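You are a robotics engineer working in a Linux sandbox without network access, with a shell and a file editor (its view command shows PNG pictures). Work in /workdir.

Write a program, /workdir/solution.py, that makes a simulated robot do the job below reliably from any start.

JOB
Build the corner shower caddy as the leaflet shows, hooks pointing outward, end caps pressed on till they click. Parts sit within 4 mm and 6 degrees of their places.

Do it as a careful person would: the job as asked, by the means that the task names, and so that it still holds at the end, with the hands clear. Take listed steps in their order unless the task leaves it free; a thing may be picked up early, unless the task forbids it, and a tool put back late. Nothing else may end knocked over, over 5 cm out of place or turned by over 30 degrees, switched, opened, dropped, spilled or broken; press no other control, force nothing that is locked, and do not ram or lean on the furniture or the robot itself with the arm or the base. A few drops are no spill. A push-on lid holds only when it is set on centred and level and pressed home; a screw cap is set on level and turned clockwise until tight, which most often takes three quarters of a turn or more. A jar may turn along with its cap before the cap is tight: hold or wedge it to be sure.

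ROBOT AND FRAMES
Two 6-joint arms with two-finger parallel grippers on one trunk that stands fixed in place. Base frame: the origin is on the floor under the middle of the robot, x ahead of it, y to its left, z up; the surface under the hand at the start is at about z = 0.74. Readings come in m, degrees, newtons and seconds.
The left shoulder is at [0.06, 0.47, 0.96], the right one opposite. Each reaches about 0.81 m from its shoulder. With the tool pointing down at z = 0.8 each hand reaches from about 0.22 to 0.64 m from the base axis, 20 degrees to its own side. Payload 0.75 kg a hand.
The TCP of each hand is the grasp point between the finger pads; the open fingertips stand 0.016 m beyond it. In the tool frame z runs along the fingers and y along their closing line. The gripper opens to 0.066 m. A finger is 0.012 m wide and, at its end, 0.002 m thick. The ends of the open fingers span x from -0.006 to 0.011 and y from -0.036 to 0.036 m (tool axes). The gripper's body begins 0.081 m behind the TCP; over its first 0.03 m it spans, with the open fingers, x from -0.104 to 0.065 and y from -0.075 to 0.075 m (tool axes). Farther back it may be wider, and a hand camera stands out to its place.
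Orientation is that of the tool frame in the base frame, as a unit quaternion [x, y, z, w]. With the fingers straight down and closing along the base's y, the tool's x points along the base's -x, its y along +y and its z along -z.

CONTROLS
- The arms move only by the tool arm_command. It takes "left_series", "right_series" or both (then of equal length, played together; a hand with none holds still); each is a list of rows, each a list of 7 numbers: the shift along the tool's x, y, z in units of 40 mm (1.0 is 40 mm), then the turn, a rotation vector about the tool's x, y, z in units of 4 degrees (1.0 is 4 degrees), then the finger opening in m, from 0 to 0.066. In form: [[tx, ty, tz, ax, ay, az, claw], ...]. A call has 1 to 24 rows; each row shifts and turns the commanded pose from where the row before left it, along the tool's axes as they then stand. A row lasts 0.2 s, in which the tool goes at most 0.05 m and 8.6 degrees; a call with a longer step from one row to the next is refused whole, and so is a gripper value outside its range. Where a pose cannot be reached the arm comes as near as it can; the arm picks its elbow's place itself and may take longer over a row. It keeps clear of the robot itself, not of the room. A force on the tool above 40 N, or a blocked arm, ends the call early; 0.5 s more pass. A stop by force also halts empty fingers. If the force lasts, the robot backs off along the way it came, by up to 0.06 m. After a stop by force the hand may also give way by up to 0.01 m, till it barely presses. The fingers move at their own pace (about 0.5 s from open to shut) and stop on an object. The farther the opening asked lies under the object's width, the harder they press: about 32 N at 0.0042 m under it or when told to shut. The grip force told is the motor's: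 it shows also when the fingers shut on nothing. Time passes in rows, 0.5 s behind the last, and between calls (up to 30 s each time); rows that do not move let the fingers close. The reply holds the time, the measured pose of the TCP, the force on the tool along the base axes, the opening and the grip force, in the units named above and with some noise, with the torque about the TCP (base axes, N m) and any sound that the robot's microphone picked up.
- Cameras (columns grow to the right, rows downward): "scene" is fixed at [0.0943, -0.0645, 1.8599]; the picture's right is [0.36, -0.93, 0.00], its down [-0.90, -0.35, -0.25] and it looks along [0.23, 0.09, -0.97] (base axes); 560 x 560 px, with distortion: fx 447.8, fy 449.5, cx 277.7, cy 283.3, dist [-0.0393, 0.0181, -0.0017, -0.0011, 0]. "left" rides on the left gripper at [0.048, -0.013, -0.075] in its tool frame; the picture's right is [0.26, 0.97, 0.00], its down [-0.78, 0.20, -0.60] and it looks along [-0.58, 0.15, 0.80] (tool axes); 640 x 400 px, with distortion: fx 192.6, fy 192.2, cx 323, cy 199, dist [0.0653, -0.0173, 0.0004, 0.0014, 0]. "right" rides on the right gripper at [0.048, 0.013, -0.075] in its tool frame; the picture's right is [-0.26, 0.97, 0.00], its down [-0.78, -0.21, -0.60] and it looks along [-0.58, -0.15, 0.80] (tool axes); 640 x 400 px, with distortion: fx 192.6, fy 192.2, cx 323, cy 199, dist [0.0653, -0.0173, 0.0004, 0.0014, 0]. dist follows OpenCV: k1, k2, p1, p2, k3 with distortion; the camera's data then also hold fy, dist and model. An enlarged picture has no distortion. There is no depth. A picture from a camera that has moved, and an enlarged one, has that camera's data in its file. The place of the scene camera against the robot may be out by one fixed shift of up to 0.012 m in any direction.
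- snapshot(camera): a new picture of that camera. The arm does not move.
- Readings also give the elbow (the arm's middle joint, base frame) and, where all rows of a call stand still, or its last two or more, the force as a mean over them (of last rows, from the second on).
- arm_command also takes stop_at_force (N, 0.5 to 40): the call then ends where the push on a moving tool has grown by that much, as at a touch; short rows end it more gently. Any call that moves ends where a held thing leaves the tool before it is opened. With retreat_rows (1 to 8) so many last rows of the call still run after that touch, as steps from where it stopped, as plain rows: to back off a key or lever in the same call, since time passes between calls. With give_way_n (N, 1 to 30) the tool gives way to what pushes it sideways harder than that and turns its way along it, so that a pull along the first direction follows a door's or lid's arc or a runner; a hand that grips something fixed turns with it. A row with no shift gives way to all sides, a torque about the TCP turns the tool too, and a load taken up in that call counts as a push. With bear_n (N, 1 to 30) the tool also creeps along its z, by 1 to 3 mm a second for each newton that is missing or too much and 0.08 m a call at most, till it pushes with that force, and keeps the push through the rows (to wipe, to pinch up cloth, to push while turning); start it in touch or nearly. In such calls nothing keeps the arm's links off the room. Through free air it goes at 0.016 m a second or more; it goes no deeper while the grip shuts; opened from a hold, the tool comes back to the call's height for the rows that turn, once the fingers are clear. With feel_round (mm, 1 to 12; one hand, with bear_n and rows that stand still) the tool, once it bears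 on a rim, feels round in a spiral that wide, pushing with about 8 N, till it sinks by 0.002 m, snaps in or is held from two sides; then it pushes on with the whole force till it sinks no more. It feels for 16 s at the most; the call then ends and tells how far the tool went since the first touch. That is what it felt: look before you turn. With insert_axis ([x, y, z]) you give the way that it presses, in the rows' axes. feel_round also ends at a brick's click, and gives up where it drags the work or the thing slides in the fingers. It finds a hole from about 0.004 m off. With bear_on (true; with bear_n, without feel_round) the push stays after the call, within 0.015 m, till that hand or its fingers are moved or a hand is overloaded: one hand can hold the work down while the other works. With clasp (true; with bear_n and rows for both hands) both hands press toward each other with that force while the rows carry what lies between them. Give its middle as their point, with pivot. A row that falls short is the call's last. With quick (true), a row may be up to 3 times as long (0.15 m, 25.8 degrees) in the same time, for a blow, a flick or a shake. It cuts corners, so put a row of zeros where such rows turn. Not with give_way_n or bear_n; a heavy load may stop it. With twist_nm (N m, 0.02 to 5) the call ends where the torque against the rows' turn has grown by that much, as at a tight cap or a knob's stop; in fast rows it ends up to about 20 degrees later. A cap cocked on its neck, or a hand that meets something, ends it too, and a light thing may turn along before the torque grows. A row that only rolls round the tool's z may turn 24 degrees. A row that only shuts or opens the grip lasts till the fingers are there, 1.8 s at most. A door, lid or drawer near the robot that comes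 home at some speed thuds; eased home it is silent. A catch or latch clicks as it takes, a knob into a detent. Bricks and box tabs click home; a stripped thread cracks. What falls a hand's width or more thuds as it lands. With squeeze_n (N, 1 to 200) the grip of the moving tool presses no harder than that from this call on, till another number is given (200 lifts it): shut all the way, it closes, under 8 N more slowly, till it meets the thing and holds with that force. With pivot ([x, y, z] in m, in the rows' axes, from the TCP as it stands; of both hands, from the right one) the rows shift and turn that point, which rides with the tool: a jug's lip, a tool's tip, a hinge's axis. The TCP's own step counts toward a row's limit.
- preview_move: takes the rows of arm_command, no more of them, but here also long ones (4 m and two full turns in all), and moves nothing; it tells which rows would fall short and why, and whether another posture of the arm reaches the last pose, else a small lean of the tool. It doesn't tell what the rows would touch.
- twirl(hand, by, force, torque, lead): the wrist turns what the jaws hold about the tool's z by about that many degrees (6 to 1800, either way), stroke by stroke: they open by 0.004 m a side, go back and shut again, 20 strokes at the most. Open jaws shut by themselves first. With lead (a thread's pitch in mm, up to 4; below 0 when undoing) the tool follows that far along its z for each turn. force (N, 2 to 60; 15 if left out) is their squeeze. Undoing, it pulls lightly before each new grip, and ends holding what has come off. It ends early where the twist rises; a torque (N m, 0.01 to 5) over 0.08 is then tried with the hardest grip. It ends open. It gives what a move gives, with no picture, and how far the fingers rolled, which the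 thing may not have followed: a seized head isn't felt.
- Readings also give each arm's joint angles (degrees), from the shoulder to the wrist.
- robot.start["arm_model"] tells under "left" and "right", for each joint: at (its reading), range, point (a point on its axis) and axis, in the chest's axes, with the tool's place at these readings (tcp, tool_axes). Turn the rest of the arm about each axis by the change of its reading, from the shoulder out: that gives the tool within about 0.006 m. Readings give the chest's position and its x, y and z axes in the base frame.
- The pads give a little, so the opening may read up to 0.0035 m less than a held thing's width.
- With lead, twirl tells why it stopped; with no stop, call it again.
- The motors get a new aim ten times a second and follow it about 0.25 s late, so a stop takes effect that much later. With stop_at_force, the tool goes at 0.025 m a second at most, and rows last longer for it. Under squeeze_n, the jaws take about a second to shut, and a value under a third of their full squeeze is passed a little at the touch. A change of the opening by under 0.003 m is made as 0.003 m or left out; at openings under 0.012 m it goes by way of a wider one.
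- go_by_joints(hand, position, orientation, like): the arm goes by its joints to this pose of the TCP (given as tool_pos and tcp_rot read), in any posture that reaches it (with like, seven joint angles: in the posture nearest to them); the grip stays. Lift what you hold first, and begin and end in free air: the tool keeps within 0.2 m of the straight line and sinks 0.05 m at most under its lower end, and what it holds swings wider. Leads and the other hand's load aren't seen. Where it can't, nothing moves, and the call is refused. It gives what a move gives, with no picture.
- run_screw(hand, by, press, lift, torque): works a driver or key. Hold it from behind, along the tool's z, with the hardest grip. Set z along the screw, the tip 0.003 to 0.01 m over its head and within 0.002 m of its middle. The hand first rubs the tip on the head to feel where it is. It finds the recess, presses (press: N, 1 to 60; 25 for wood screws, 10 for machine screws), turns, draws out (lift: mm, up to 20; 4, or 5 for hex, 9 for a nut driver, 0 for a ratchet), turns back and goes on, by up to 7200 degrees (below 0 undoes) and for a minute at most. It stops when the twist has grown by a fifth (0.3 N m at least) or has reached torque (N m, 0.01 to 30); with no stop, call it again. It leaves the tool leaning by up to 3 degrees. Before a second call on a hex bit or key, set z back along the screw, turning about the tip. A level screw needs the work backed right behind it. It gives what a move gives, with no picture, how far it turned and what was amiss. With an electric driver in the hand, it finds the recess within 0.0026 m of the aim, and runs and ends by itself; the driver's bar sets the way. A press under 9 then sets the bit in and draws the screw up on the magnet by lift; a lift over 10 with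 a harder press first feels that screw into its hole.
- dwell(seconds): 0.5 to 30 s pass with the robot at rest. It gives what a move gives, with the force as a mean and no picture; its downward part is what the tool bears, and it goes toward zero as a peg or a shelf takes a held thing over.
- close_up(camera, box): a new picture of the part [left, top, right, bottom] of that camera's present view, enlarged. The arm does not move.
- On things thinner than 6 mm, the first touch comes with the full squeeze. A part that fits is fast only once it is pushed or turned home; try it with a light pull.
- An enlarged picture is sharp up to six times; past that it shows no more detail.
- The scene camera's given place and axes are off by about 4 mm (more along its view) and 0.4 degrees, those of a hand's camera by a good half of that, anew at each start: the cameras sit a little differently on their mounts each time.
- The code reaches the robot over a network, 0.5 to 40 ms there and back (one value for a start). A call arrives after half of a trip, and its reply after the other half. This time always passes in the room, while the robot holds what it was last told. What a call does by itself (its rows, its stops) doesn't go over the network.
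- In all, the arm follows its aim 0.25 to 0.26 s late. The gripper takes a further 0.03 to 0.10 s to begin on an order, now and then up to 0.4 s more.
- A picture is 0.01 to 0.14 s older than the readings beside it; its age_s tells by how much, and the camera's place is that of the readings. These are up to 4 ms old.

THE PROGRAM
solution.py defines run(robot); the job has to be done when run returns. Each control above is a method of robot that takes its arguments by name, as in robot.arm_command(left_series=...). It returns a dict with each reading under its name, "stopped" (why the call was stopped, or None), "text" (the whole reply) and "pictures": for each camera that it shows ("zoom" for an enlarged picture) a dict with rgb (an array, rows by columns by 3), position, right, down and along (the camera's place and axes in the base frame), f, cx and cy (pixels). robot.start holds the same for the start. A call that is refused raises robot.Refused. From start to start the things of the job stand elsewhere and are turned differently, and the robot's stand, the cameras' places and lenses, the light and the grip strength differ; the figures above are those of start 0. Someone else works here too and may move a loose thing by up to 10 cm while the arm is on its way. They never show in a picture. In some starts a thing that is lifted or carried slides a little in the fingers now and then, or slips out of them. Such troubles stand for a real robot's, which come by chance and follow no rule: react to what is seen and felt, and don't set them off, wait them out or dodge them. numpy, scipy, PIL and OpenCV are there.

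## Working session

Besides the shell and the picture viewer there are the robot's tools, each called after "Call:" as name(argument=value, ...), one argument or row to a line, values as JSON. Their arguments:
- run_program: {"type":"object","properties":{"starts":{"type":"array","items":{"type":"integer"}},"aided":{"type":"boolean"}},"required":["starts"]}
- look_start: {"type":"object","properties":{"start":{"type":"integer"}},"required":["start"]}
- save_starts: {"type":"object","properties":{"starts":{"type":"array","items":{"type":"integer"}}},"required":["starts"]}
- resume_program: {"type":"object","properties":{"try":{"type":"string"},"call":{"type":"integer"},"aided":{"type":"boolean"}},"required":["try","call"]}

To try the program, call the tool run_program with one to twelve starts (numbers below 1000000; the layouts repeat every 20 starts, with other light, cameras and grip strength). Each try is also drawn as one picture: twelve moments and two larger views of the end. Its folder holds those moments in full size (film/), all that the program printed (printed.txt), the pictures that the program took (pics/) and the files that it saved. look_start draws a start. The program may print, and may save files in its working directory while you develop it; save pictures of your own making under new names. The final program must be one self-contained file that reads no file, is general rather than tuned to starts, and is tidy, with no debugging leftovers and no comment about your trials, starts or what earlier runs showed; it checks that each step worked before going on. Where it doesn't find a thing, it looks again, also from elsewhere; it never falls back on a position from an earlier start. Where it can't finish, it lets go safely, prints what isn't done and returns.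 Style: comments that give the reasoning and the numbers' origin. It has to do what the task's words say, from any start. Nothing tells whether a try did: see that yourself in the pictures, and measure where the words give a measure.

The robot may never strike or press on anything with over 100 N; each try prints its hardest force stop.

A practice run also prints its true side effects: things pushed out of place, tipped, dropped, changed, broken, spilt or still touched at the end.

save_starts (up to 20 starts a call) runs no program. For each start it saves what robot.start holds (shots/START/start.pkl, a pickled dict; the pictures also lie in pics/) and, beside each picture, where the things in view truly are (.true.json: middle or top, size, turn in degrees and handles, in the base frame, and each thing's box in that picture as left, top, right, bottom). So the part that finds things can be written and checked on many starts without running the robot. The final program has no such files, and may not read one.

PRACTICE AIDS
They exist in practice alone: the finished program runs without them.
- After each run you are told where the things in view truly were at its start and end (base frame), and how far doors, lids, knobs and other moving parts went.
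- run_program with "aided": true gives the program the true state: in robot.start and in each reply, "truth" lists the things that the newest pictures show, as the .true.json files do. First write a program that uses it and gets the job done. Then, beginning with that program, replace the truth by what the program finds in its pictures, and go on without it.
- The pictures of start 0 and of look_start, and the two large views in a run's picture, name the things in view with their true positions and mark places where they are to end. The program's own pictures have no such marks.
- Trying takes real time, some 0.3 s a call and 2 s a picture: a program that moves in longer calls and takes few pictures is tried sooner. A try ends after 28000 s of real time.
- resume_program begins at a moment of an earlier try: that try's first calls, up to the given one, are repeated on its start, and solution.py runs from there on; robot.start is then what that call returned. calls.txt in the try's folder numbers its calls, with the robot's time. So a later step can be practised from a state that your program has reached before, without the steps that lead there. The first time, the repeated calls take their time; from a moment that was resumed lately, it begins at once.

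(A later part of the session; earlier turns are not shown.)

```bash
cd /workdir
python3 - <<'EOF'
s=open('dev/s6_task.py').read()
a=s.index('def deviation(')
s=s[:a]+'''def likenesses(thing):
    """The turns that leave a thing looking the same."""
    return [turn("z", angle) for angle in range(0, 360, thing.period or 15)]


def deviation(thing, goal):
    """How far a thing is from a pose: sideways and up or down in mm, and its lean and turn in degrees."""
    error = inv(goal) @ thing.T
    return np.abs([length(error[:2, 3]) / MM, error[2, 3] / MM, tilt_of(error),
                   wrap(yaw_of(error), thing.period) if thing.period else 0.0])


def overlap(thing, T):
    """How far (mm) the fingertips of a tool at T reach down beside a thing."""
    return max(0.0, apply(thing.T, thing.cloud)[:, 2].max() - apply(T, finger_cloud(0))[:, 2].min()) / MM


class Place:
    """Where one of some like things belongs: on what fills another place, or else on the table.
    The thing enters its seat by depth (mm), and is let go by drop (mm) above it."""

    def __init__(self, things, on, local, depth=0.0, drop=0.0):
        self.things, self.on, self.local, self.depth, self.drop = things, on, local, depth, drop
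        self.thing = None

    @property
    def T(self):
        return self.on.thing.T @ self.local if self.on else self.local


class Handler:
    def __init__(self, bench):
        self.bench = bench

    @staticmethod
    def effort(arm, T, opening, obstacles):
        """How awkward it is to come down on T: tight, near a joint's limit, or bearing on the soft forearm roll."""
        ease = arm.ease(T)
        if ease < 1 or arm.ease(lifted(T, 45)) < -5:
            return np.inf
        gap = min(min(room(obstacles, apply(lifted(T, up), finger_cloud(opening))),
                      room(obstacles, apply(lifted(T, up), HAND_CLOUD)) - 3) for up in (0, 25, 55, 90))
        q = arm.joints_for(T)
        return np.inf if gap < 1.8 else 12 / gap + 15 / (ease + 3) + (q[3] / 90) ** 2 + (q[5] / 120) ** 2

    def best_turn(self, arm, thing, T, tool, opening, obstacles):
        return min(((self.effort(arm, T @ turned @ tool, opening, obstacles), turned) for turned in likenesses(thing)),
                   key=lambda option: option[0])

    def choose(self, thing, start, goal, arms):
        """The best arm, hold and turn for taking a thing from one pose to another, if there is any."""
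        obstacles, own = self.bench.obstacles(without=thing), cKDTree(thing.cloud)
        least, best = np.inf, None
        for hold in sorted(holds(thing), key=lambda hold: hold.cost):
            if own.query(apply(hold.tool, HAND_CLOUD))[0].min() < 7 * MM:
                continue
            for arm in arms:
                cost, turned = self.best_turn(arm, thing, start, hold.tool, hold.opening, obstacles)
                if hold.cost + cost < least:
                    cost += self.best_turn(arm, thing, goal, hold.tool, hold.width + 5, obstacles)[0]
                if hold.cost + cost < least:
                    least, best = hold.cost + cost, (arm, hold, turned)
        dev.note(' choose', thing.name, least, best and (best[0].side, best[1].text))  #D
        return best

    def stand_by(self, arm, point):
        """Keep out of the other hand's way, looking at its work from the side."""
        heading = arm.bearing(point) - 27 * np.sign(arm.shoulder[1])
        T = aimed(point + 0.02 * UP, heading, 48) @ shift(-10, 0, -300)
        if length(T[:3, 3] - arm.hand.T[:3, 3]) > 0.04:
            self.bench.travel(arm, T, opening=0)

    def pick(self, thing, arm, hold, turned):
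        """Look closely at a thing from just above it, and grip it."""
        bench, was = self.bench, thing.T
        T = was @ turned @ hold.tool
        bench.travel(arm, lifted(T, overlap(thing, T) + 22), hold.opening)
        thing.loosen(spread(1.5, 0.2, 0.2, 1.5))
        views = bench.inspect(thing, [arm])
        dev.look(bench, views, thing, 'pick')  #D
        if bench.agreement(views, [thing]) < 0.45:
            moved_with_holder = thing.parent in bench.holders and bench.agreement(views, bench.group(thing.parent)) < 0.4
            bench.lose(thing.parent if moved_with_holder else thing)
        if not thing.known or deviation(thing, was)[0] > 12:
            raise Mishap(f"the {thing.name} is not where it was")
        T = thing.T @ turned @ hold.tool
        arm.settle(lifted(T, overlap(thing, T) + 6), PINCH[:3, 3], 1.2)
        for height in np.linspace(overlap(thing, T) + 6, 0, 2 + int(overlap(thing, T) / 16))[1:]:
            arm.slide(lifted(T, height))
            if arm.miss(T, PINCH[:3, 3])[2] > height + 4.5:
                raise Mishap(f"the fingers met something on their way to the {thing.name}")
        dev.note('  at grasp', arm.miss(T, PINCH[:3, 3]))  #D
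        arm.set_fingers(0)
        dev.note('  width', arm.width, hold.width, arm.miss(T, PINCH[:3, 3]), arm.reply[arm.side + '_gripper_force'])  #D
        if not max(1.0, hold.width - 5) < arm.width < hold.width + 3:
            arm.set_fingers(hold.opening)
            raise Mishap(f"the fingers missed the {thing.name}")
        # The pads centre the thing and turn it square to them; along them it stays as it was.
        slip = to_vector(inv(arm.hand.T @ PINCH) @ T @ PINCH) * [1, 0, 1, 0, 1, 0]
        arm.grip.put(arm.hand, arm.hand.T @ PINCH @ from_vector(slip), IN_GRIP)
        thing.put(arm.grip, arm.grip.T @ inv(turned @ hold.tool @ PINCH), np.zeros(6))
        arm.held = thing

    def let_go(self, arm):
        """Open as wide as there is room, and draw the fingers up clear of the thing."""
        thing, arm.held = arm.held, None
        thing.put(None, thing.T, spread(2, 2, 2, 3))
        arm.relax()
        obstacles = self.bench.obstacles(without=thing)
        spare = [more for more in (10, 13, 16) if room(obstacles, apply(arm.hand.T, finger_cloud(arm.width + more))) > 2]
        arm.set_fingers(arm.width + max(spare, default=7))
        arm.slide(lifted(arm.hand.T, overlap(thing, arm.hand.T) + 20))

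    def lower(self, arm, goal, start, end):
        """Lower the held thing between two heights over its goal, till something bears it.
        The joints give, so a few millimetres of lag are a few newtons. Returns the height reached."""
        T, height = arm.tool_for(goal), start
        while height > end:
            entered = height < start - 5
            step = min(5.5 if entered else 3, height - end)
            arm.follow([arm.joints_for(lifted(T, height - share * step)) for share in (0.7, 1)])
            height -= step
            reached = arm.miss(T, arm.load_point)[2]
            dev.note('    lower', height, arm.miss(T, arm.load_point), arm.reply[arm.side + '_wrist_force'])  #D
            if reached - height > (4 if entered else 2.8):
                break
        return reached

    def deliver(self, arm, place):
        """Carry the held thing over its place, line it up by eye and lower it into its seat."""
        bench, thing = self.bench, arm.held
        cost, turned = self.best_turn(arm, thing, lifted(place.T, place.drop), inv(thing.T) @ arm.hand.T,
                                      arm.width + 4, bench.obstacles())
        if cost == np.inf:
            raise Mishap(f"the {thing.name} lies awkwardly in the fingers")
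        # A hook hangs down farther than its pin, and has to be lined up before it passes the socket.
        hanging = max(place.depth, (place.T[2, 3] - apply(place.T, thing.cloud)[:, 2].min()) / MM)
        bench.travel(arm, arm.tool_for(lifted(place.T @ turned, hanging + 20)))
        arm.grip.loosen(IN_GRIP)
        for attempt in range(7):
            seat = apply(place.T, thing.cloud[thing.cloud[:, 2] < 0.01])
            views = bench.inspect(thing, bench.arms if place.on else [arm], seat)
            dev.look(bench, views, thing, 'hover')  #D
            over = lifted(place.T @ turned, (place.depth if attempt else hanging) + 3)
            off = deviation(thing, over)
            dev.note('  hover', off, 'grip', to_vector(inv(PINCH) @ arm.grip.anchor @ arm.grip.offset) / spread(1, 1, 1, 1), 'width', arm.width)  #D
            if np.any(off > [0.9, 2, 1, 0.7]):
                arm.settle(arm.tool_for(over), arm.load_point, 0.8 if place.on else 3, fresh=not attempt)
            if not place.on or np.all(off < [2, 3, 2, 1.5]):
                # A cap stops 2 mm short, on its catch.
                if self.lower(arm, place.T @ turned, place.depth + 3, place.drop or -2) < place.drop + 3.5:
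                    return
                arm.settle(arm.tool_for(over), arm.load_point, fresh=False)
            arm.grip.loosen(IN_GRIP / 2)
        raise Mishap(f"the {thing.name} does not go in")

    def press(self, arm, forces):
        """Push straight down, harder and harder, till a snap is heard. Each joint is aimed as far
        beyond its place as it will give under that force; what still strays sideways is taken back."""
        start, stray = arm.hand.T, np.zeros(3)
        give = arm.jacobian(arm.q)[:3].T @ (start[:3, :3].T @ -UP) / STIFFNESS / DEG
        for force in forces:
            arm.follow([arm.joints_for(shift(*-stray) @ start) + force * give] * 2)
            stray[:2] += 0.7 * arm.miss(start, PINCH[:3, 3])[:2]
            dev.note('    press', force, arm.miss(start, PINCH[:3, 3]), arm.reply[arm.side + '_wrist_force'])  #D
            if arm.snaps or length(arm.miss(start, PINCH[:3, 3])) > 8:
                break


# ---------------------------------------------------------------------------
# The job, in the order of the leaflet
# ---------------------------------------------------------------------------

class Fitter(Handler):
    def __init__(self, bench):
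        super().__init__(bench)
        self.site = Place([bench.base], None, np.eye(4))
        long_legs = [Place(bench.long_legs, self.site, shift(*post, PAD_TOP), PEG_TOP - PAD_TOP) for post in POSTS]
        hook_shelf = Place([bench.hook_shelf], self.site, shift(z=PAD_TOP + LONG_LEG), SPIGOT)
        short_legs = [Place(bench.short_legs, leg, shift(z=LONG_LEG + BUSH_TOP), SPIGOT - BUSH_TOP) for leg in long_legs]
        soap_shelf = Place([bench.soap_shelf], self.site, lifted(hook_shelf.local, BUSH_TOP + SHORT_LEG), SPIGOT)
        soap_pan = Place([bench.soap_pan], soap_shelf, shift(0, SOAP_SEAT_Y, TRAY_FLOOR), 6)
        # The fingers do not fit between the grid and its pan, so they stop at the pan's rim.
        grid = Place([bench.grid], soap_pan, shift(z=PAN_FLOOR), 18, drop=5)
        self.places = [
            Place([bench.drip_pan], self.site, shift(0, DRIP_SEAT_Y, BASE_FEET + TRAY_FLOOR), 6),
            *long_legs,
            hook_shelf,
            *(Place(bench.hooks, hook_shelf, socket, HOOK_PIN) for socket in SOCKETS),
            *short_legs,
            soap_shelf,
            *(Place(bench.caps, leg, shift(z=SHORT_LEG + BUSH_TOP), SPIGOT - BUSH_TOP) for leg in short_legs),
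            soap_pan,
            Place([bench.pot], soap_shelf, shift(0, POT_SEAT_Y, TRAY_FLOOR), 6),
            grid,
            Place([bench.soap], grid, shift(z=GRID_HEIGHT), 1)]

    def choose_site(self):
        """Where to build: midway between the arms and as near as the table and the large things allow."""
        bench, base = self.bench, self.bench.base
        front = min(apply(thing.T, thing.cloud)[:, 0].min() for thing in bench.things)
        staying = [*bench.holders, bench.hook_shelf, bench.soap_shelf]
        obstacles = cKDTree(np.concatenate([apply(thing.T, thing.cloud) for thing in staying]))

        def cost(T):
            gaps = [obstacles.query(apply(between(base.T, T, k / 4), base.cloud[::8]), distance_upper_bound=0.04)[0].min()
                    for k in range(1, 5)]
            return T[0, 3] + 1.3 * abs(T[1, 3]) + 10 * (max(0, 0.032 - gaps[-1]) + max(0, 0.02 - min(gaps)))

        nearest = max(0.39, front + 0.09)
        self.site.local = min((pose((nearest + x, y, TABLE_Z)) @ turn("z", -90) for x in np.arange(0, 0.07, 0.01)
                               for y in np.arange(-0.06, 0.061, 0.01)), key=cost)
        dev.note('site', self.site.T[:3, 3] * 1000, cost(self.site.T))  #D

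    def in_the_way(self):
        """The cells in which the middle of a small part would hinder the base, or be hard to get at later."""
        base = self.bench.base
        there = apply(self.site.T, base.cloud)
        return footprint(there, 100) | footprint(np.r_[there, apply(base.T, base.cloud)], 60)

    def spots(self, thing, arm):
        """Poses on bare table for a thing, the handiest for this arm first."""
        taken = ~cv2.morphologyEx(self.bench.bare.astype(np.uint8), cv2.MORPH_CLOSE, np.ones((5, 5))).astype(bool)
        for other in self.bench.standing():
            if other is not thing:
                taken |= footprint(apply(other.T, other.cloud), 8 + other.height / 4)
        found, forbidden = [], self.in_the_way()
        for yaw in range(-90, 90, 30):
            # The fingers need 20 mm on each long side.
            shape = np.zeros((51, 51), np.uint8)
            widened = apply(turn("z", yaw), np.r_[thing.cloud + [0, 0.02, 0], thing.cloud - [0, 0.02, 0]])
            cv2.fillConvexPoly(shape, cv2.convexHull(np.round(widened[:, 1::-1] / CELL).astype(np.int32) + 25), 1)
            free = (cv2.dilate(taken.astype(np.uint8), shape) == 0) & ~forbidden
            for point in PLAN[::2, ::2][free[::2, ::2]]:
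                # At half reach and askew to the arm, a thing can be taken with the hand at any tilt.
                cost = (length(point - thing.T[:3, 3]) + 2 * abs(length((point - arm.shoulder)[:2]) - 0.4)
                        + abs(abs(wrap(yaw - arm.bearing(point), 180)) - 55) / 400)
                found.append((cost, point, yaw))
        chosen = []
        for _, point, yaw in sorted(found, key=lambda spot: spot[0]):
            if len(chosen) < 8 and all(length(point - p) > 0.04 or abs(wrap(yaw - y, 180)) > 50 for p, y in chosen):
                chosen.append((point, yaw))
        return [pose(point) @ turn("z", yaw) for point, yaw in chosen]

    def set_down(self, arm, T):
        thing = arm.held
        self.deliver(arm, Place([thing], None, T, 1))
        self.let_go(arm)
        thing.put(None, flat(thing.T), spread(2, 0.2, 0.1, 3))

    def put_aside(self, thing, goal=None):
        """Move a thing to a free spot; with a goal, to one from which it can be taken there."""
        bench = self.bench
        dev.note('ASIDE', thing.name)  #D
        dev.snap(self.bench, 'step', self)  #D
        for arm in sorted(bench.arms, key=lambda arm: length(arm.shoulder - thing.T[:3, 3])):
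            for T in self.spots(thing, arm):
                plan = self.choose(thing, thing.T, T, [arm])
                if plan and (goal is None or self.choose(thing, T, goal, bench.arms)):
                    dev.note('  spot', T[:3, 3], yaw_of(T))  #D
                    bench.retire(bench.other(arm))
                    self.pick(thing, *plan)
                    return self.set_down(arm, T)
        raise Mishap(f"no room to put the {thing.name} aside")

    def draw_base(self):
        """The arms cannot work on the base where it stands. It is too heavy to lift by its rim,
        so the small parts are cleared away and it is slid along the table."""
        bench, base = self.bench, self.bench.base
        for thing in (bench.pot, bench.soap, bench.grid, bench.soap_pan, bench.drip_pan):
            if (self.in_the_way() & footprint(thing.T[None, :3, 3], 0)).any():
                self.put_aside(thing)
        dev.note('BASE')  #D
        dev.snap(self.bench, 'step', self)  #D
        plan = self.choose(base, base.T, self.site.T, bench.arms)
        if not plan:
            raise Mishap("no way to hold the base")
        arm = plan[0]
        self.stand_by(bench.other(arm), self.site.T[:3, 3])
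        self.pick(base, *plan)
        T = arm.tool_for(self.site.T)
        T[2, 3] = arm.hand.T[2, 3]
        arm.slide(T, 10)
        for _ in range(2):
            arm.follow(np.linspace(arm.wish, arm.wish + 0.8 * (arm.joints_for(T) - arm.q), 4)[1:])
        self.let_go(arm)
        base.put(None, flat(base.T), spread(6, 0.2, 0.1, 4))
        views = bench.inspect(base, bench.arms)
        dev.look(bench, views, base, 'check')  #D
        dev.note('  CHECK base', deviation(base, self.site.T))  #D
        if bench.agreement(views, [base]) < 0.5:
            bench.lose(base)
        if not base.known or np.any(deviation(base, self.site.T) > [20, 3, 3, 8]):
            raise Mishap("the base did not come along")
        self.site.thing = base

    def fit(self, place):
        """Fetch a thing for this place, set it in, and see that it sits right."""
        bench = self.bench
        dev.note('FIT', place.things[0].name)  #D
        dev.snap(self.bench, 'step', self)  #D
        arm = next((arm for arm in bench.arms if arm.held), None)
        if not arm:
            loose = [thing for thing in place.things if all(thing is not other.thing for other in self.places)]
            thing = min(loose, key=lambda thing: length(thing.T[:3, 3] - place.T[:3, 3]))
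            plan = self.choose(thing, thing.T, lifted(place.T, place.drop), bench.arms)
            if not plan:
                return self.put_aside(thing, lifted(place.T, place.drop))
            arm = plan[0]
            self.stand_by(bench.other(arm), place.T[:3, 3])
            self.pick(thing, *plan)
            arm.slide(lifted(arm.hand.T, 25), 6)
        thing, arm.snaps = arm.held, 0
        self.deliver(arm, place)
        if thing in bench.caps:
            self.press(arm, range(6, 31, 4))
        self.let_go(arm)
        seated = min((place.T @ turned for turned in likenesses(thing)), key=lambda T: abs(yaw_of(inv(T) @ thing.T)))
        thing.put(bench.base, seated, spread(1, 2, 1.5, 2))
        bench.base.loosen(spread(1, 0, 0, 0.5))
        views = bench.inspect(thing, bench.arms)
        dev.look(bench, views, thing, 'check')  #D
        dev.note('  CHECK', thing.name, deviation(thing, place.T))  #D
        if bench.agreement(views, [thing]) < 0.45 or np.any(deviation(thing, place.T) > [3, 3, 5.3, 5]):
            raise Mishap(f"the {thing.name} does not sit right")
        place.thing = thing

    def recover(self):
        """After a mishap: back off, see what the hands still hold, and find what has gone astray."""
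        for arm in self.bench.arms:
            if arm.held:
                arm.set_fingers(0)
                if arm.width < 1:
                    self.bench.lose(arm.held)
                    arm.held = None
            if arm.hand.T[2, 3] < 1.05:
                arm.slide(lifted(arm.hand.T, 30))
        self.bench.seek()

    def build(self):
        for _ in range(4):
            try:
                if not self.site.thing:
                    self.draw_base()
                for place in self.places:
                    while not place.thing:
                        self.fit(place)
                break
            except Mishap as mishap:
                dev.note('MISHAP', mishap)  #D
                dev.snap(self.bench, 'mishap', self)  #D
                self.recover()
        for arm in self.bench.arms:
            self.bench.retire(arm)


def run(robot):
    bench = Bench(robot)
    fitter = Fitter(bench)
    bench.survey()
    fitter.choose_site()
    fitter.build()
'''
open('dev/s6_task.py','w').write(s)

s=open('dev/s4_arm.py').read()
s=s.replace('340.0, 8.0,','340.0, 12.0,')
s=s.replace("self.q, self.width, self.held = np.zeros(6), None, None","self.q, self.width, self.held, self.snaps = np.zeros(6), None, None, 0")
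s=s.replace('''        self.reply = reply
''','''        self.snaps += "snap" in reply["text"]
        self.reply = reply
''')
s=s.replace('''    def read(self, reply):''','''    def tool_for(self, T):
        """Where the tool has to be for what it holds to be at T."""
        return T @ inv(self.held.T) @ self.hand.T

    @property
    def load_point(self):
        """The origin of what is held, in the tool's axes."""
        return (inv(self.hand.T) @ self.held.T)[:3, 3]

    def read(self, reply):''')
open('dev/s4_arm.py','w').write(s)

s=open('dev/s5_world.py').read()
s=s.replace('''class Bench:
    PLAN = np.stack(np.meshgrid(np.arange(0.15, 0.85, 0.004), np.arange(-0.72, 0.72, 0.004), [TABLE_Z],
                                indexing="ij"), -1)[:, :, 0]

''','''CELL = 0.004
PLAN = np.stack(np.meshgrid(np.arange(0.15, 0.85, CELL), np.arange(-0.72, 0.72, CELL), [TABLE_Z],
                            indexing="ij"), -1)[:, :, 0]


def footprint(points, margin):
    """The cells of the table's plan within a margin (mm) of the outline round these points."""
    outside = np.ones(PLAN.shape[:2], np.uint8)
    cells = np.round((points - PLAN[0, 0])[:, 1::-1] / CELL).astype(np.int32)
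    cv2.fillConvexPoly(outside, cv2.convexHull(cells), 0)
    return cv2.distanceTransform(outside, cv2.DIST_L2, 5) * CELL <= margin * MM


class Bench:
''').replace('self.PLAN','PLAN').replace('/ 0.004','/ CELL')
a=s.index('    def riders(');b=s.index('    def find(')
s=s[:a]+'''    def group(self, thing):
        """A thing and all that stands on it."""
        return [other for other in self.things if other.rides_on(thing)]

    def lose(self, thing):
        """A thing is not where it should be. That is still the first place to look for it."""
        thing.put(None, thing.T, np.zeros(6))
        self.leads.append((thing, thing.T[:3, 3]))
        for member in self.group(thing):
            member.known = False

'''+s[b:]
s=s.replace("        group = [thing] + [rider for rider, _ in self.riders(thing)]\n","        group = self.group(thing)\n")
s=s.replace('''            for rider, place in self.riders(thing):
                rider.put(thing, T @ place, spread(1, 0.3, 0.5, 2))
''','')
s=s.replace('''        self.legs = self.long_legs + self.short_legs
''','''        self.legs, self.holders = self.long_legs + self.short_legs, [self.board, self.rack]
        for thing, place in zip(self.hooks + self.caps, BOARD_HOOKS + BOARD_CAPS):
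            thing.put(self.board, place, spread(1, 0.3, 0.5, 2))
''')
s=s.replace("not thing.known and thing not in self.hooks + self.caps + self.legs]","not thing.known and not thing.parent and thing not in self.legs]")
s=s.replace('''        self.travel(arm, aimed((0.34, side * 0.33, 1.03), -side * 27, 15))
''','''        T = aimed((0.34, side * 0.33, 1.03), -side * 27, 15)
        if length(T[:3, 3] - arm.hand.T[:3, 3]) > 0.04:
            self.travel(arm, T)
''')
s=s.replace('''        arm = self.left if point[1] > 0 else self.right
''','''        arm = min(self.arms, key=lambda arm: (arm.held is not None, length(point - arm.shoulder)))
''')
s=s.replace('''    def age(self):''','''    def inspect(self, thing, arms, more=np.zeros((0, 3))):
        """Take close looks at a thing, and at some more points, from these hands. Returns the views."""
        views = [self.close_up(arm, np.r_[apply(thing.T, thing.cloud[::5]), more]) for arm in arms]
        self.age()
        dev.snap(self, 'look', (views, thing))  #D
        self.match(views, self.known(), [thing], enough=0.7)
        return views

    def age(self):''')
s=s.replace('''    def obstacles(self, arm, without=None, arms=True):
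        """A search tree over all that this arm could run into, but for the table."""''','''    def obstacles(self, without=None, other=None):
        """A search tree over all that stands on the table, and over the other arm if that is given."""''')
s=s.replace('''        if arms:
            other = self.other(arm)
''','''        if other:
''').replace("self.obstacles(arm), (-np.inf","self.obstacles(other=self.other(arm)), (-np.inf")
open('dev/s5_world.py','w').write(s)

s=open('dev/harness.py').read()
s=s.replace('''    def compare(s,''','''    def look(s,bench,views,thing,tag):
        s.show(views,bench.known(),bench,tag+' '+thing.name);rest=[t for t in bench.known() if t is not thing]
        s.note('  look',tag,thing.name,np.array([bench.agreement([v],[thing]) for v in views]),'rest',np.array([bench.agreement([v],rest) for v in views]));s.compare(bench,[thing])
    def compare(s,''')
open('dev/harness.py','w').write(s)
EOF
python3 build.py; df -h /workdir | tail -1; du -sh runs/013_start3 runs
```

```text
/dev/vda        252G  2.6G   79G   4% /
243M	runs/013_start3
647M	runs
```

Call:
run_program(
  starts=[0,1,2,4],
  aided=true,
)

```text
start 0: the program ran to its end; ended at 207 s after 125 calls; force stops 0; side effects: none; picture: runs/020_start0/film.png
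truly, at the start (base frame, m): caddy base middle [0.503, -0.004, 0.753], turned -91.0 degrees; hook shelf middle [0.46, 0.277, 0.75], turned -91.0 degrees; soap shelf middle [0.468, -0.336, 0.75], turned -93.0 degrees; long leg middle [0.32, 0.445, 0.812], turned -93.0 degrees; short leg middle [0.317, 0.395, 0.797], turned -93.0 degrees; long leg middle [0.311, 0.295, 0.812], turned -93.0 degrees; short leg middle [0.314, 0.345, 0.797], turned -93.0 degrees; long leg middle [0.308, 0.246, 0.812], turned -93.0 degrees; short leg middle [0.305, 0.196, 0.797], turned -93.0 degrees; flannel hook middle [0.289, -0.371, 0.777], turned -95.0 degrees; flannel hook middle [0.283, -0.43, 0.777], turned -95.0 degrees; drip pan middle [0.329, 0.098, 0.751], turned -6.0 degrees; soap pan middle [0.286, -0.013, 0.75], turned 5.0 degrees; drain grid middle [0.338, -0.107, 0.752], turned 17.0 degrees; rose soap middle [0.274, -0.19, 0.75], turned 5.0 degrees; brush pot middle [0.322, -0.279, 0.775], turned -80.0 degrees
truly, at the end (base frame, m): caddy base middle [0.503, -0.004, 0.753], turned -91.0 degrees; hook shelf middle [0.46, 0.277, 0.75], turned -91.0 degrees; soap shelf middle [0.468, -0.336, 0.75], turned -93.0 degrees; long leg middle [0.32, 0.445, 0.812], turned -93.0 degrees; short leg middle [0.317, 0.395, 0.797], turned -93.0 degrees; long leg middle [0.311, 0.295, 0.812], turned -93.0 degrees; short leg middle [0.314, 0.345, 0.797], turned -93.0 degrees; long leg middle [0.308, 0.246, 0.812], turned -93.0 degrees; short leg middle [0.305, 0.196, 0.797], turned -93.0 degrees; flannel hook middle [0.289, -0.371, 0.777], turned -95.0 degrees; flannel hook middle [0.283, -0.43, 0.777], turned -95.0 degrees; drip pan middle [0.329, 0.098, 0.751], turned -6.0 degrees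; soap pan middle [0.518, -0.189, 0.75], turned -30.0 degrees; drain grid middle [0.446, -0.508, 0.752], turned -61.0 degrees; rose soap middle [0.259, -0.183, 0.75], turned -2.0 degrees; brush pot middle [0.322, -0.279, 0.775], turned -80.0 degrees

start 1: the program ran to its end; ended at 251 s after 156 calls; force stops 0; side effects: none; picture: runs/020_start1/film.png
truly, at the start (base frame, m): caddy base middle [0.604, -0.019, 0.753], turned -102.0 degrees; hook shelf middle [0.618, 0.31, 0.75], turned -91.0 degrees; soap shelf middle [0.628, -0.339, 0.75], turned -99.0 degrees; long leg middle [0.424, 0.401, 0.812], turned -100.0 degrees; short leg middle [0.416, 0.352, 0.797], turned -100.0 degrees; long leg middle [0.399, 0.253, 0.812], turned -100.0 degrees; short leg middle [0.408, 0.302, 0.797], turned -100.0 degrees; long leg middle [0.391, 0.204, 0.812], turned -100.0 degrees; short leg middle [0.383, 0.155, 0.797], turned -100.0 degrees; flannel hook middle [0.423, -0.44, 0.777], turned -100.0 degrees; flannel hook middle [0.412, -0.499, 0.777], turned -100.0 degrees; drip pan middle [0.402, 0.06, 0.751], turned -8.0 degrees; soap pan middle [0.383, -0.031, 0.75], turned 5.0 degrees; drain grid middle [0.365, -0.112, 0.752], turned 7.0 degrees; rose soap middle [0.427, -0.198, 0.75], turned 9.0 degrees; brush pot middle [0.472, -0.292, 0.775], turned -104.0 degrees
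truly, at the end (base frame, m): caddy base middle [0.604, -0.019, 0.753], turned -102.0 degrees; hook shelf middle [0.618, 0.31, 0.75], turned -91.0 degrees; soap shelf middle [0.628, -0.339, 0.75], turned -99.0 degrees; long leg middle [0.424, 0.401, 0.812], turned -100.0 degrees; short leg middle [0.416, 0.352, 0.797], turned -100.0 degrees; long leg middle [0.399, 0.253, 0.812], turned -100.0 degrees; short leg middle [0.408, 0.302, 0.797], turned -100.0 degrees; long leg middle [0.391, 0.204, 0.812], turned -100.0 degrees; short leg middle [0.383, 0.155, 0.797], turned -100.0 degrees; flannel hook middle [0.423, -0.44, 0.777], turned -100.0 degrees; flannel hook middle [0.412, -0.499, 0.777], turned -100.0 degrees; drip pan middle [0.45, 0.511, 0.751], turned 61.0 degrees; soap pan middle [0.421, -0.637, 0.75], turned 30.0 degrees; drain grid middle [0.472, -0.211, 0.752], turned 90.0 degrees; rose soap middle [0.389, -0.268, 0.75], turned -29.0 degrees; brush pot middle [0.472, -0.292, 0.775], turned -104.0 degrees

start 2: the program ran to its end; ended at 183 s after 112 calls; force stops 0; side effects: none; picture: runs/020_start2/film.png
truly, at the start (base frame, m): caddy base middle [0.605, -0.026, 0.753], turned -97.0 degrees; hook shelf middle [0.628, 0.281, 0.75], turned -110.0 degrees; soap shelf middle [0.599, -0.36, 0.75], turned -77.0 degrees; long leg middle [0.403, 0.447, 0.812], turned -84.0 degrees; short leg middle [0.409, 0.398, 0.797], turned -84.0 degrees; long leg middle [0.42, 0.298, 0.812], turned -84.0 degrees; short leg middle [0.414, 0.348, 0.797], turned -84.0 degrees; long leg middle [0.425, 0.248, 0.812], turned -84.0 degrees; short leg middle [0.43, 0.199, 0.797], turned -84.0 degrees; flannel hook middle [0.416, -0.403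, 0.777], turned -77.0 degrees; flannel hook middle [0.429, -0.462, 0.777], turned -77.0 degrees; drip pan middle [0.381, 0.088, 0.751], turned 20.0 degrees; soap pan middle [0.363, -0.055, 0.75], turned -10.0 degrees; drain grid middle [0.444, -0.166, 0.752], turned 20.0 degrees; rose soap middle [0.355, -0.197, 0.75], turned -7.0 degrees; brush pot middle [0.367, -0.272, 0.775], turned -107.0 degrees
truly, at the end (base frame, m): caddy base middle [0.605, -0.026, 0.753], turned -97.0 degrees; hook shelf middle [0.628, 0.281, 0.75], turned -110.0 degrees; soap shelf middle [0.599, -0.36, 0.75], turned -77.0 degrees; long leg middle [0.403, 0.447, 0.812], turned -84.0 degrees; short leg middle [0.409, 0.398, 0.797], turned -84.0 degrees; long leg middle [0.42, 0.298, 0.812], turned -84.0 degrees; short leg middle [0.414, 0.348, 0.797], turned -84.0 degrees; long leg middle [0.425, 0.248, 0.812], turned -84.0 degrees; short leg middle [0.43, 0.199, 0.797], turned -84.0 degrees; flannel hook middle [0.416, -0.403, 0.777], turned -77.0 degrees; flannel hook middle [0.429, -0.462, 0.777], turned -77.0 degrees; drip pan middle [0.445, 0.553, 0.751], turned 60.0 degrees; soap pan middle [0.365, -0.633, 0.75], turned 30.0 degrees; drain grid middle [0.437, -0.576, 0.752], turned -60.0 degrees; rose soap middle [0.459, -0.294, 0.75], turned -30.0 degrees; brush pot middle [0.367, -0.272, 0.775], turned -107.0 degrees

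start 4: the program ran to its end; ended at 174 s after 107 calls; force stops 0; side effects: none; picture: runs/020_start4/film.png
truly, at the start (base frame, m): caddy base middle [0.61, -0.056, 0.753], turned -89.0 degrees; hook shelf middle [0.562, 0.247, 0.75], turned -86.0 degrees; soap shelf middle [0.606, -0.366, 0.75], turned -84.0 degrees; long leg middle [0.389, 0.382, 0.812], turned -86.0 degrees; short leg middle [0.392, 0.332, 0.797], turned -86.0 degrees; long leg middle [0.398, 0.232, 0.812], turned -86.0 degrees; short leg middle [0.395, 0.282, 0.797], turned -86.0 degrees; long leg middle [0.401, 0.182, 0.812], turned -86.0 degrees; short leg middle [0.404, 0.132, 0.797], turned -86.0 degrees; flannel hook middle [0.393, -0.413, 0.777], turned -86.0 degrees; flannel hook middle [0.396, -0.473, 0.777], turned -86.0 degrees; drip pan middle [0.398, 0.052, 0.751], turned 1.0 degrees; soap pan middle [0.371, -0.031, 0.75], turned 12.0 degrees; drain grid middle [0.405, -0.116, 0.752], turned -6.0 degrees; rose soap middle [0.437, -0.19, 0.75], turned -8.0 degrees; brush pot middle [0.356, -0.287, 0.775], turned -82.0 degrees
truly, at the end (base frame, m): caddy base middle [0.61, -0.056, 0.753], turned -89.0 degrees; hook shelf middle [0.562, 0.247, 0.75], turned -86.0 degrees; soap shelf middle [0.606, -0.366, 0.75], turned -84.0 degrees; long leg middle [0.389, 0.382, 0.812], turned -86.0 degrees; short leg middle [0.392, 0.332, 0.797], turned -86.0 degrees; long leg middle [0.398, 0.232, 0.812], turned -86.0 degrees; short leg middle [0.395, 0.282, 0.797], turned -86.0 degrees; long leg middle [0.401, 0.182, 0.812], turned -86.0 degrees; short leg middle [0.404, 0.132, 0.797], turned -86.0 degrees; flannel hook middle [0.393, -0.413, 0.777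], turned -86.0 degrees; flannel hook middle [0.396, -0.473, 0.777], turned -86.0 degrees; drip pan middle [0.474, 0.443, 0.751], turned -60.0 degrees; soap pan middle [0.505, -0.508, 0.75], turned 30.0 degrees; drain grid middle [0.434, -0.589, 0.752], turned 29.0 degrees; rose soap middle [0.449, -0.302, 0.75], turned -30.0 degrees; brush pot middle [0.356, -0.287, 0.775], turned -82.0 degrees
```

```bash
cd /workdir; for s in 0 1 2 4; do echo == $s; ./lg.sh 020_start$s | grep -E "MISHAP|TEXT|site|legs|ASIDE|spot|CONFIRM.* 0\.[0-6]|None" | uniq | head -24; done; ./lg.sh 020_start1 30 | grep -E "soap |MISHAP|hover|lower" | head -14
```

```text
== 0
 3 8 CONFIRM soap pan 0.37
 4 8 CONFIRM soap pan 0.39
 5 10 CONFIRM drip pan 0.41
 8 16 CONFIRM drip pan 0.38
 11 20 CONFIRM hook shelf 0.38
 12 25 CONFIRM base 0.46
 13 26 CONFIRM drip pan 0.68
 14 27 CONFIRM brush pot 0.3
 21 41 CONFIRM hook shelf 0.68
 23 44 CONFIRM drain grid 0.43
 24 45 CONFIRM drain grid 0.19
 39 69 CONFIRM soap 0.62
 55 90 CONFIRM rack 0.68
 70 108 legs [ 0.62 -0.49 -0.54 0.37 0.59 -0.53]
 70 108 site [390. 0. 740.] 0.39
 70 108 ASIDE soap
 70 109 spot [ 0.26 -0.18 0.74] 0.0
 86 122 ASIDE drain grid
 86 122 spot [ 0.45 -0.5 0.74] -60.0
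104 138 ASIDE soap pan
104 138 spot [ 0.52 -0.18 0.74] -30.0
119 152 ASIDE drip pan
119 152 choose drip pan inf None
119 153 choose drip pan inf None
== 1
 4 9 CONFIRM drip pan 0.36
 5 10 CONFIRM drip pan 0.42
 9 18 CONFIRM drip pan 0.34
 10 18 CONFIRM drip pan 0.34
 14 24 CONFIRM soap 0.29
 38 61 legs [ 0.64 -0.44 -0.39 0.54 0.6 -0.46]
 38 61 site [421.59 -30. 740. ] 0.46
 38 61 ASIDE soap
 38 62 spot [ 0.39 -0.27 0.74] -30.0
 46 68 TEXT ['stopped in row 6 (right hand): the held thing left the tool; the commanded pose is now the measured one']
 46 68 MISHAP the right arm was stopped: stopped in row 6 (right hand): the held thing left the tool; the commanded pose is now the measured one
 52 73 CONFIRM soap 0.59
 52 73 ASIDE soap
 52 74 spot [ 0.39 -0.27 0.74] -30.0
 68 86 ASIDE drain grid
 68 86 spot [ 0.51 -0.21 0.74] -90.0
 70 88 MISHAP the drain grid is not where it was
 81 101 CONFIRM drain grid 0.35
100 122 ASIDE drain grid
100 123 spot [ 0.48 -0.21 0.74] -90.0
116 136 ASIDE soap pan
116 137 spot [ 0.42 -0.64 0.74] 30.0
134 154 ASIDE drip pan
134 154 spot [0.46 0.5 0.74] 60.0
== 2
 4 9 CONFIRM drip pan 0.43
 5 10 CONFIRM drip pan 0.27
 9 18 CONFIRM drip pan 0.54
 10 19 CONFIRM drip pan 0.38
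 15 26 CONFIRM drain grid 0.36
 36 57 legs [ 0.6 -0.5 -0.54 0.63 0.63 -0.4 ]
 36 58 site [415.04 0. 740. ] 0.42
 36 58 ASIDE soap
 36 58 spot [ 0.46 -0.3 0.74] -30.0
 55 74 ASIDE drain grid
 55 75 spot [ 0.45 -0.58 0.74] -60.0
 71 88 ASIDE soap pan
 71 89 spot [ 0.37 -0.63 0.74] 30.0
 88 106 ASIDE drip pan
 88 106 spot [0.45 0.55 0.74] 60.0
105 123 choose base inf None
105 123 MISHAP no way to hold the base
107 124 choose base inf None
107 124 MISHAP no way to hold the base
108 125 choose base inf None
108 125 MISHAP no way to hold the base
109 126 choose base inf None
109 126 MISHAP no way to hold the base
== 4
 4 9 CONFIRM drip pan 0.25
 12 21 CONFIRM drain grid 0.48
 21 38 CONFIRM board 0.36
 27 47 CONFIRM rack 0.66
 34 55 legs [ 0.63 -0.55 -0.47 0.51 0.63 -0.47]
 34 55 site [413.28 -50. 740. ] 0.48
 34 55 ASIDE soap
 34 56 spot [ 0.45 -0.3 0.74] -30.0
 51 70 ASIDE drain grid
 51 70 spot [ 0.44 -0.59 0.74] 30.0
 67 84 ASIDE soap pan
 67 84 spot [ 0.51 -0.51 0.74] 30.0
 83 99 ASIDE drip pan
 83 99 spot [0.48 0.44 0.74] -60.0
101 119 choose base inf None
101 119 MISHAP no way to hold the base
103 121 choose base inf None
103 121 MISHAP no way to hold the base
104 121 choose base inf None
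104 121 MISHAP no way to hold the base
105 122 choose base inf None
105 122 MISHAP no way to hold the base
 38 61 truth soap shelf [ 2.08 -7.11 -0.09] yaw -0.85 tilt 0.12 0
 38 61 truth soap pan [ 5.77 -3.83 -0.04] yaw -0.54 tilt 0.05 0
 38 61 truth soap [ 2.37 -4.89 0.22] yaw -0.33 tilt 0.06 0
 38 62 choose soap 7.41 ('right', (0, 0, 0, 10))
 41 65 look pick soap [0.93] rest [0.87]
 41 65 truth soap [ 1.48 -4.39 0.3 ] yaw -0.38 tilt 0.11 0
 46 68 MISHAP the right arm was stopped: stopped in row 6 (right hand): the held thing left the tool; the commanded pose is now the measured one
 52 73 CONFIRM soap 0.59
 52 74 choose soap 7.58 ('right', (0, 0, 0, 10))
 54 76 look pick soap [0.89] rest [0.]
 54 76 truth soap [ 3.6 -4.8 0.13] yaw -0.53 tilt 0.02 0
 61 81 look hover soap [0.91] rest [0.82]
 61 81 truth soap [ 2.87 -3.55 0.59] yaw -0.12 tilt 0.73 0
 61 81 hover [ 1.14 16.59 0.73 0.12] grip [ 0.08 0.07 0.42 -0.97 -0.27 0.17] width 38.8
```

```bash
cd /workdir && ./lg.sh 020_start1 41 56; ./lg.sh 020_start1 38 38 | grep grid;  awk '$1>=68 && $1<=103' runs/020_start1/log.txt | grep -vE "travel|guesses|hook shelf" | sed 's/  */ /g' | cut -c1-120 | head -50; python3 dev/seq.py 020_start1 44-48; ls runs/020_start1/v/*.jpg | xargs -n1 basename | sed -n '24,45p' | tr '\n' ' '
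```

```text
 41 65 look pick soap [0.93] rest [0.87]
 41 65 truth soap [ 1.48 -4.39 0.3 ] yaw -0.38 tilt 0.11 0
 44 66 at grasp [-0.57 -0.93 0.46]
 45 67 width 38.8 40 [ 0.34 -0.4 0.5 ] 31.3
 46 68 TEXT ['stopped in row 6 (right hand): the held thing left the tool; the commanded pose is now the measured one']
 46 68 MISHAP the right arm was stopped: stopped in row 6 (right hand): the held thing left the tool; the commanded pose is now the measured one
 52 73 CONFIRM soap 0.59
 52 73 ASIDE soap
 52 74 choose soap 7.58 ('right', (0, 0, 0, 10))
 52 74 spot [ 0.39 -0.27 0.74] -30.0
 54 76 look pick soap [0.89] rest [0.]
 54 76 truth soap [ 3.6 -4.8 0.13] yaw -0.53 tilt 0.02 0
 38 61 truth drain grid [ 4.11 -4.11 0.53] yaw -0.04 tilt 0.11 0
 68 86 ASIDE drain grid
 68 86 choose drain grid 4.32 ('right', (-5, 0, 0, 10))
 68 86 spot [ 0.51 -0.21 0.74] -90.0
 70 88 match ['drain grid'] [0.05 0.05 0.04]
 70 88 look pick drain grid [0.05] rest [0.64]
 70 88 truth drain grid [10.04 59.9 0.41] yaw -3.14 tilt 0.12 0
 70 88 MISHAP the drain grid is not where it was
 73 91 match ['drain grid'] [0.1 0.18 0.18]
 73 91 match ['drain grid'] [0.07 0.08 0.13]
 73 91 match ['drain grid'] [0.07 0.26 0.26]
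 73 91 match ['drain grid'] [0.1 0.1 0.13]
 73 92 match ['drain grid'] [0.06 0.09 0.07]
 73 92 match ['drain grid'] [0.2 0.2 0.18]
 73 92 try drain grid 0.26 0.98 [0.21 0.04] 89
 73 92 try drain grid 0.2 1.0 [0.26 0.02] 90
 75 94 match ['drain grid'] [0.1 0.05 0.07]
 75 94 match ['drain grid'] [0.06 0.04 0.06]
 75 94 match ['drain grid'] [0.06 0.17 0.09]
 75 94 match ['drain grid'] [0.07 0.05 0.06]
 75 94 match ['drain grid'] [0.02 0.02 0.13]
 75 95 match ['drain grid'] [0.06 0.13 0.12]
 75 95 try drain grid 0.17 0.97 [0.61 0.68] 0
 75 95 try drain grid 0.13 1.0 [0.42 0.67] 116
 80 100 match ['drain grid'] [0.49 0.55 0.54]
 80 100 match ['drain grid'] [0.3 0.28 0.27]
 80 100 try drain grid 0.55 1.0 [ 0.36 -0.19] 18
 81 101 match ['drain grid'] [0.27 0.27 0.35]
 81 101 CONFIRM drain grid 0.35
 81 101 try drain grid 0.3 1.0 [ 0.37 -0.18] 98
 84 104 match ['drain grid'] [0.11 0.14 0.1 ]
 84 104 try drain grid 0.14 0.99 [0.23 0.21] 97
 86 106 match ['drain grid'] [0.58 0.73 0.71]
 86 106 match ['drain grid'] [0.27 0.29 0.26]
 86 106 try drain grid 0.73 0.71 [ 0.36 -0.18] 9
 86 106 try drain grid 0.29 0.84 [ 0.37 -0.18] 102
 88 108 match ['drain grid'] [0.09 0.14 0.13]
 88 108 match ['drain grid'] [0.05 0.08 0.25]
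 88 109 match ['drain grid'] [0.07 0.12 0.13]
 88 109 match ['drain grid'] [0.19 0.15 0.13]
 88 109 match ['drain grid'] [0.09 0.07 0.17]
 88 109 match ['drain grid'] [0.13 0.24 0.14]
 88 109 try drain grid 0.25 1.0 [0.21 0.02] 89
 88 109 try drain grid 0.24 1.0 [ 0.25 -0.02] 4
 92 113 match ['drain grid'] [0.08 0.08 0.12]
 92 113 match ['drain grid'] [0.08 0.07 0.08]
 92 113 match ['drain grid'] [0.07 0.05 0.06]
 92 113 match ['drain grid'] [0.07 0.1 0.14]
 92 113 match ['drain grid'] [0.11 0.25 0.2 ]
 92 114 match ['drain grid'] [0.31 0.27 0.26]
 92 114 try drain grid 0.31 0.95 [0.25 0.47] 0
44 r 5 lag [ 0.12  0.43  0.63 -1.03 -0.69  0.67] swing [ 0.   1.8  0.1 -0.3 -1.9  0.4] [ 425.8 -203.8  764.6] 63.4
45 r 2 lag [ 0.14  0.47  0.51 -0.97 -0.19  0.63] swing [0. 0. 0. 0. 0. 0.] [ 426.7 -203.4  764.6] 65.1
46 r 12 lag [-1.82 -2.05  8.75 -5.32 -2.72 25.54] swing [-2.5 -4.9 13.9 -7.8 -2.4 41.1] [ 409.9 -231.7  797.7] 67.4
47 l 6 lag [-0.8   0.68 -1.02  0.66  0.38 -0.83] swing [ 0.6 -0.4 -3.6 -0.6  4.2  0.6] [ 328.4  344.2 1060.1] 69.1
48 r 2 lag [ 0.  0. -0.  0.  0. -0.] swing [0. 0. 0. 0. 0. 0.] [ 409.9 -231.7  797.7] 70.1

0035a_survey.jpg 0038a_legs.jpg 0041a_pick_soap.jpg 0052a_find.jpg 0052a_survey.jpg 0054a_pick_soap.jpg 0061a_hover_soap.jpg 0070a_pick_drain_grid.jpg 0073a_survey.jpg 0075a_survey.jpg 0077a_survey.jpg 0081a_find.jpg 0081a_survey.jpg 0084a_survey.jpg 0086a_survey.jpg 0088a_survey.jpg 0090a_survey.jpg 0092a_survey.jpg 0094a_survey.jpg 0096a_survey.jpg 0100a_find.jpg 0100a_survey.jpg 
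```

```bash
cd /workdir && cat > dev/why.py <<'EOF'
import sys,glob;sys.path.insert(0,'/workdir/dev')
import harness,numpy as np
m=harness.load();globals().update(m.__dict__)
def last(run,tag='step'): return m.dev.unsnap(sorted(glob.glob(f'/workdir/runs/{run}*/v/*{tag}*.pkl'))[-1],None)
def why(b,thing,T0,arms=None):
    ob=b.obstacles(without=thing)
    for arm in arms or b.arms:
        for h in holds(thing):
            for t in likenesses(thing)[:2]:
                T=T0@t@h.tool
                if arm.ease(T)>-18: print(arm.side[0],h.text,round(yaw_of(t)),'ease',round(arm.ease(T)),round(arm.ease(lifted(T,45))),arm.joints_for(T).round(),'gap',round(min(room(ob,apply(lifted(T,u),finger_cloud(h.opening))) for u in (0,25)),1),round(room(ob,apply(T,HAND_CLOUD)),1))
EOF
cat > /tmp/a.py <<'EOF'
import sys;sys.path.insert(0,'/workdir/dev')
from why import *
b,f=last('020_start0');why(b,b.drip_pan,b.drip_pan.T);print(b.drip_pan.T[:3,3],[(T[:2,3],round(yaw_of(T))) for T in f.spots(b.drip_pan,b.left)])
for r in ('020_start2','020_start4'):
    b,f=last(r);print(r,b.base.T[:3,3],yaw_of(b.base.T));why(b,b.base,b.base.T);print();why(b,b.base,f.site.T,[b.right])
EOF
python3 /tmp/a.py
```

```text
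l (0, 0, 0, 10) 180 ease -10 -19 [-47.  75.  20.  -7.  76.  46.] gap 0.6 25.0
l (0, 0, 0, 20) 180 ease 3 7 [-45.  63.  46. -16.  57.  55.] gap 0.6 25.0
l (0, 0, 0, 30) 180 ease 8 12 [-42.  58.  58. -30.  46.  68.] gap 0.6 25.0
l (0, 0, 0, 40) 180 ease 10 15 [-40.  56.  67. -49.  39.  87.] gap 0.7 13.7
l (0, 0, 0, 50) 180 ease 9 15 [-38.  57.  72. -69.  39. 107.] gap 0.7 1.6
r (0, 0, 0, 10) 0 ease -1 2 [ 47.  67.  34.   5.  73. -43.] gap 1.1 25.0
r (0, 0, 0, 20) 0 ease 7 11 [ 44.  59.  52.  15.  57. -51.] gap 1.1 25.0
r (0, 0, 0, 30) 0 ease 11 15 [ 42.  55.  62.  29.  47. -65.] gap 0.5 25.0
r (0, 0, 0, 40) 0 ease 12 17 [ 39.  54.  70.  48.  41. -83.] gap 0.5 13.9
r (0, 0, 0, 50) 0 ease 12 18 [  37.   54.   75.   69.   41. -104.] gap 1.0 1.4
[ 0.47 -0.01  0.74] [(array([0.46, 0.47]), 60), (array([0.46, 0.48]), -60), (array([0.45, 0.51]), 60), (array([0.49, 0.45]), -60), (array([0.49, 0.45]), 60), (array([0.55, 0.17]), 30), (array([0.45, 0.52]), -60), (array([0.53, 0.42]), -60)]
020_start2 [ 0.61 -0.03  0.74] -96.5839299550852
l (-55, 32, 45, 50) 0 ease -4 2 [-33.  70.  42. -38.  24.  44.] gap 9.6 20.4
r (55, 32, 135, 30) 0 ease -2 2 [33. 68. 37.  5. 47. -7.] gap 9.7 25.0
r (55, 32, 135, 40) 0 ease 5 10 [ 32.  61.  55.  10.  26. -12.] gap 9.7 25.0
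r (55, 32, 135, 50) 0 ease -9 -6 [ 32.  59.  66.  39.   9. -41.] gap 9.6 20.5

r (55, 32, 135, 0) 0 ease 8 12 [47. 58. 52.  1. 72.  2.] gap 9.2 25.0
r (55, 32, 135, 10) 0 ease 16 20 [47. 50. 68.  0. 53.  3.] gap 9.3 25.0
r (55, 32, 135, 20) 0 ease 18 23 [47. 45. 81. -1. 36.  4.] gap 9.4 25.0
r (55, 32, 135, 30) 0 ease 1 6 [47. 42. 91. -4. 19.  7.] gap 9.5 25.0
r (55, 32, 135, 40) 0 ease -15 -10 [ 47.  40. 100. -69.   3.  72.] gap 9.5 25.0
020_start4 [ 0.61 -0.06  0.74] -89.26298014972373
l (-55, 32, 45, 50) 0 ease -6 0 [-37.  72.  38. -16.  20.  15.] gap 9.6 20.6
r (55, 32, 135, 30) 0 ease -2 3 [ 28.  68.  37.  15.  48. -19.] gap 9.3 25.0
r (55, 32, 135, 40) 0 ease 5 10 [ 27.  61.  55.  29.  29. -33.] gap 9.4 25.0
r (55, 32, 135, 50) 0 ease 0 2 [ 26.  59.  65.  66.  18. -70.] gap 9.3 20.1

r (55, 32, 135, 0) 0 ease 16 20 [43. 50. 67.  3. 64.  3.] gap 9.2 25.0
r (55, 32, 135, 10) 0 ease 22 27 [42. 44. 81.  4. 47.  2.] gap 9.3 25.0
r (55, 32, 135, 20) 0 ease 12 18 [42. 39. 92.  5. 30.  1.] gap 9.4 25.0
r (55, 32, 135, 30) 0 ease -4 2 [ 42.  37. 101.  10.  14.  -4.] gap 9.5 25.0
r (55, 32, 135, 40) 0 ease -12 -14 [  42.   36.  108.  157.    6. -152.] gap 9.5 25.0
```

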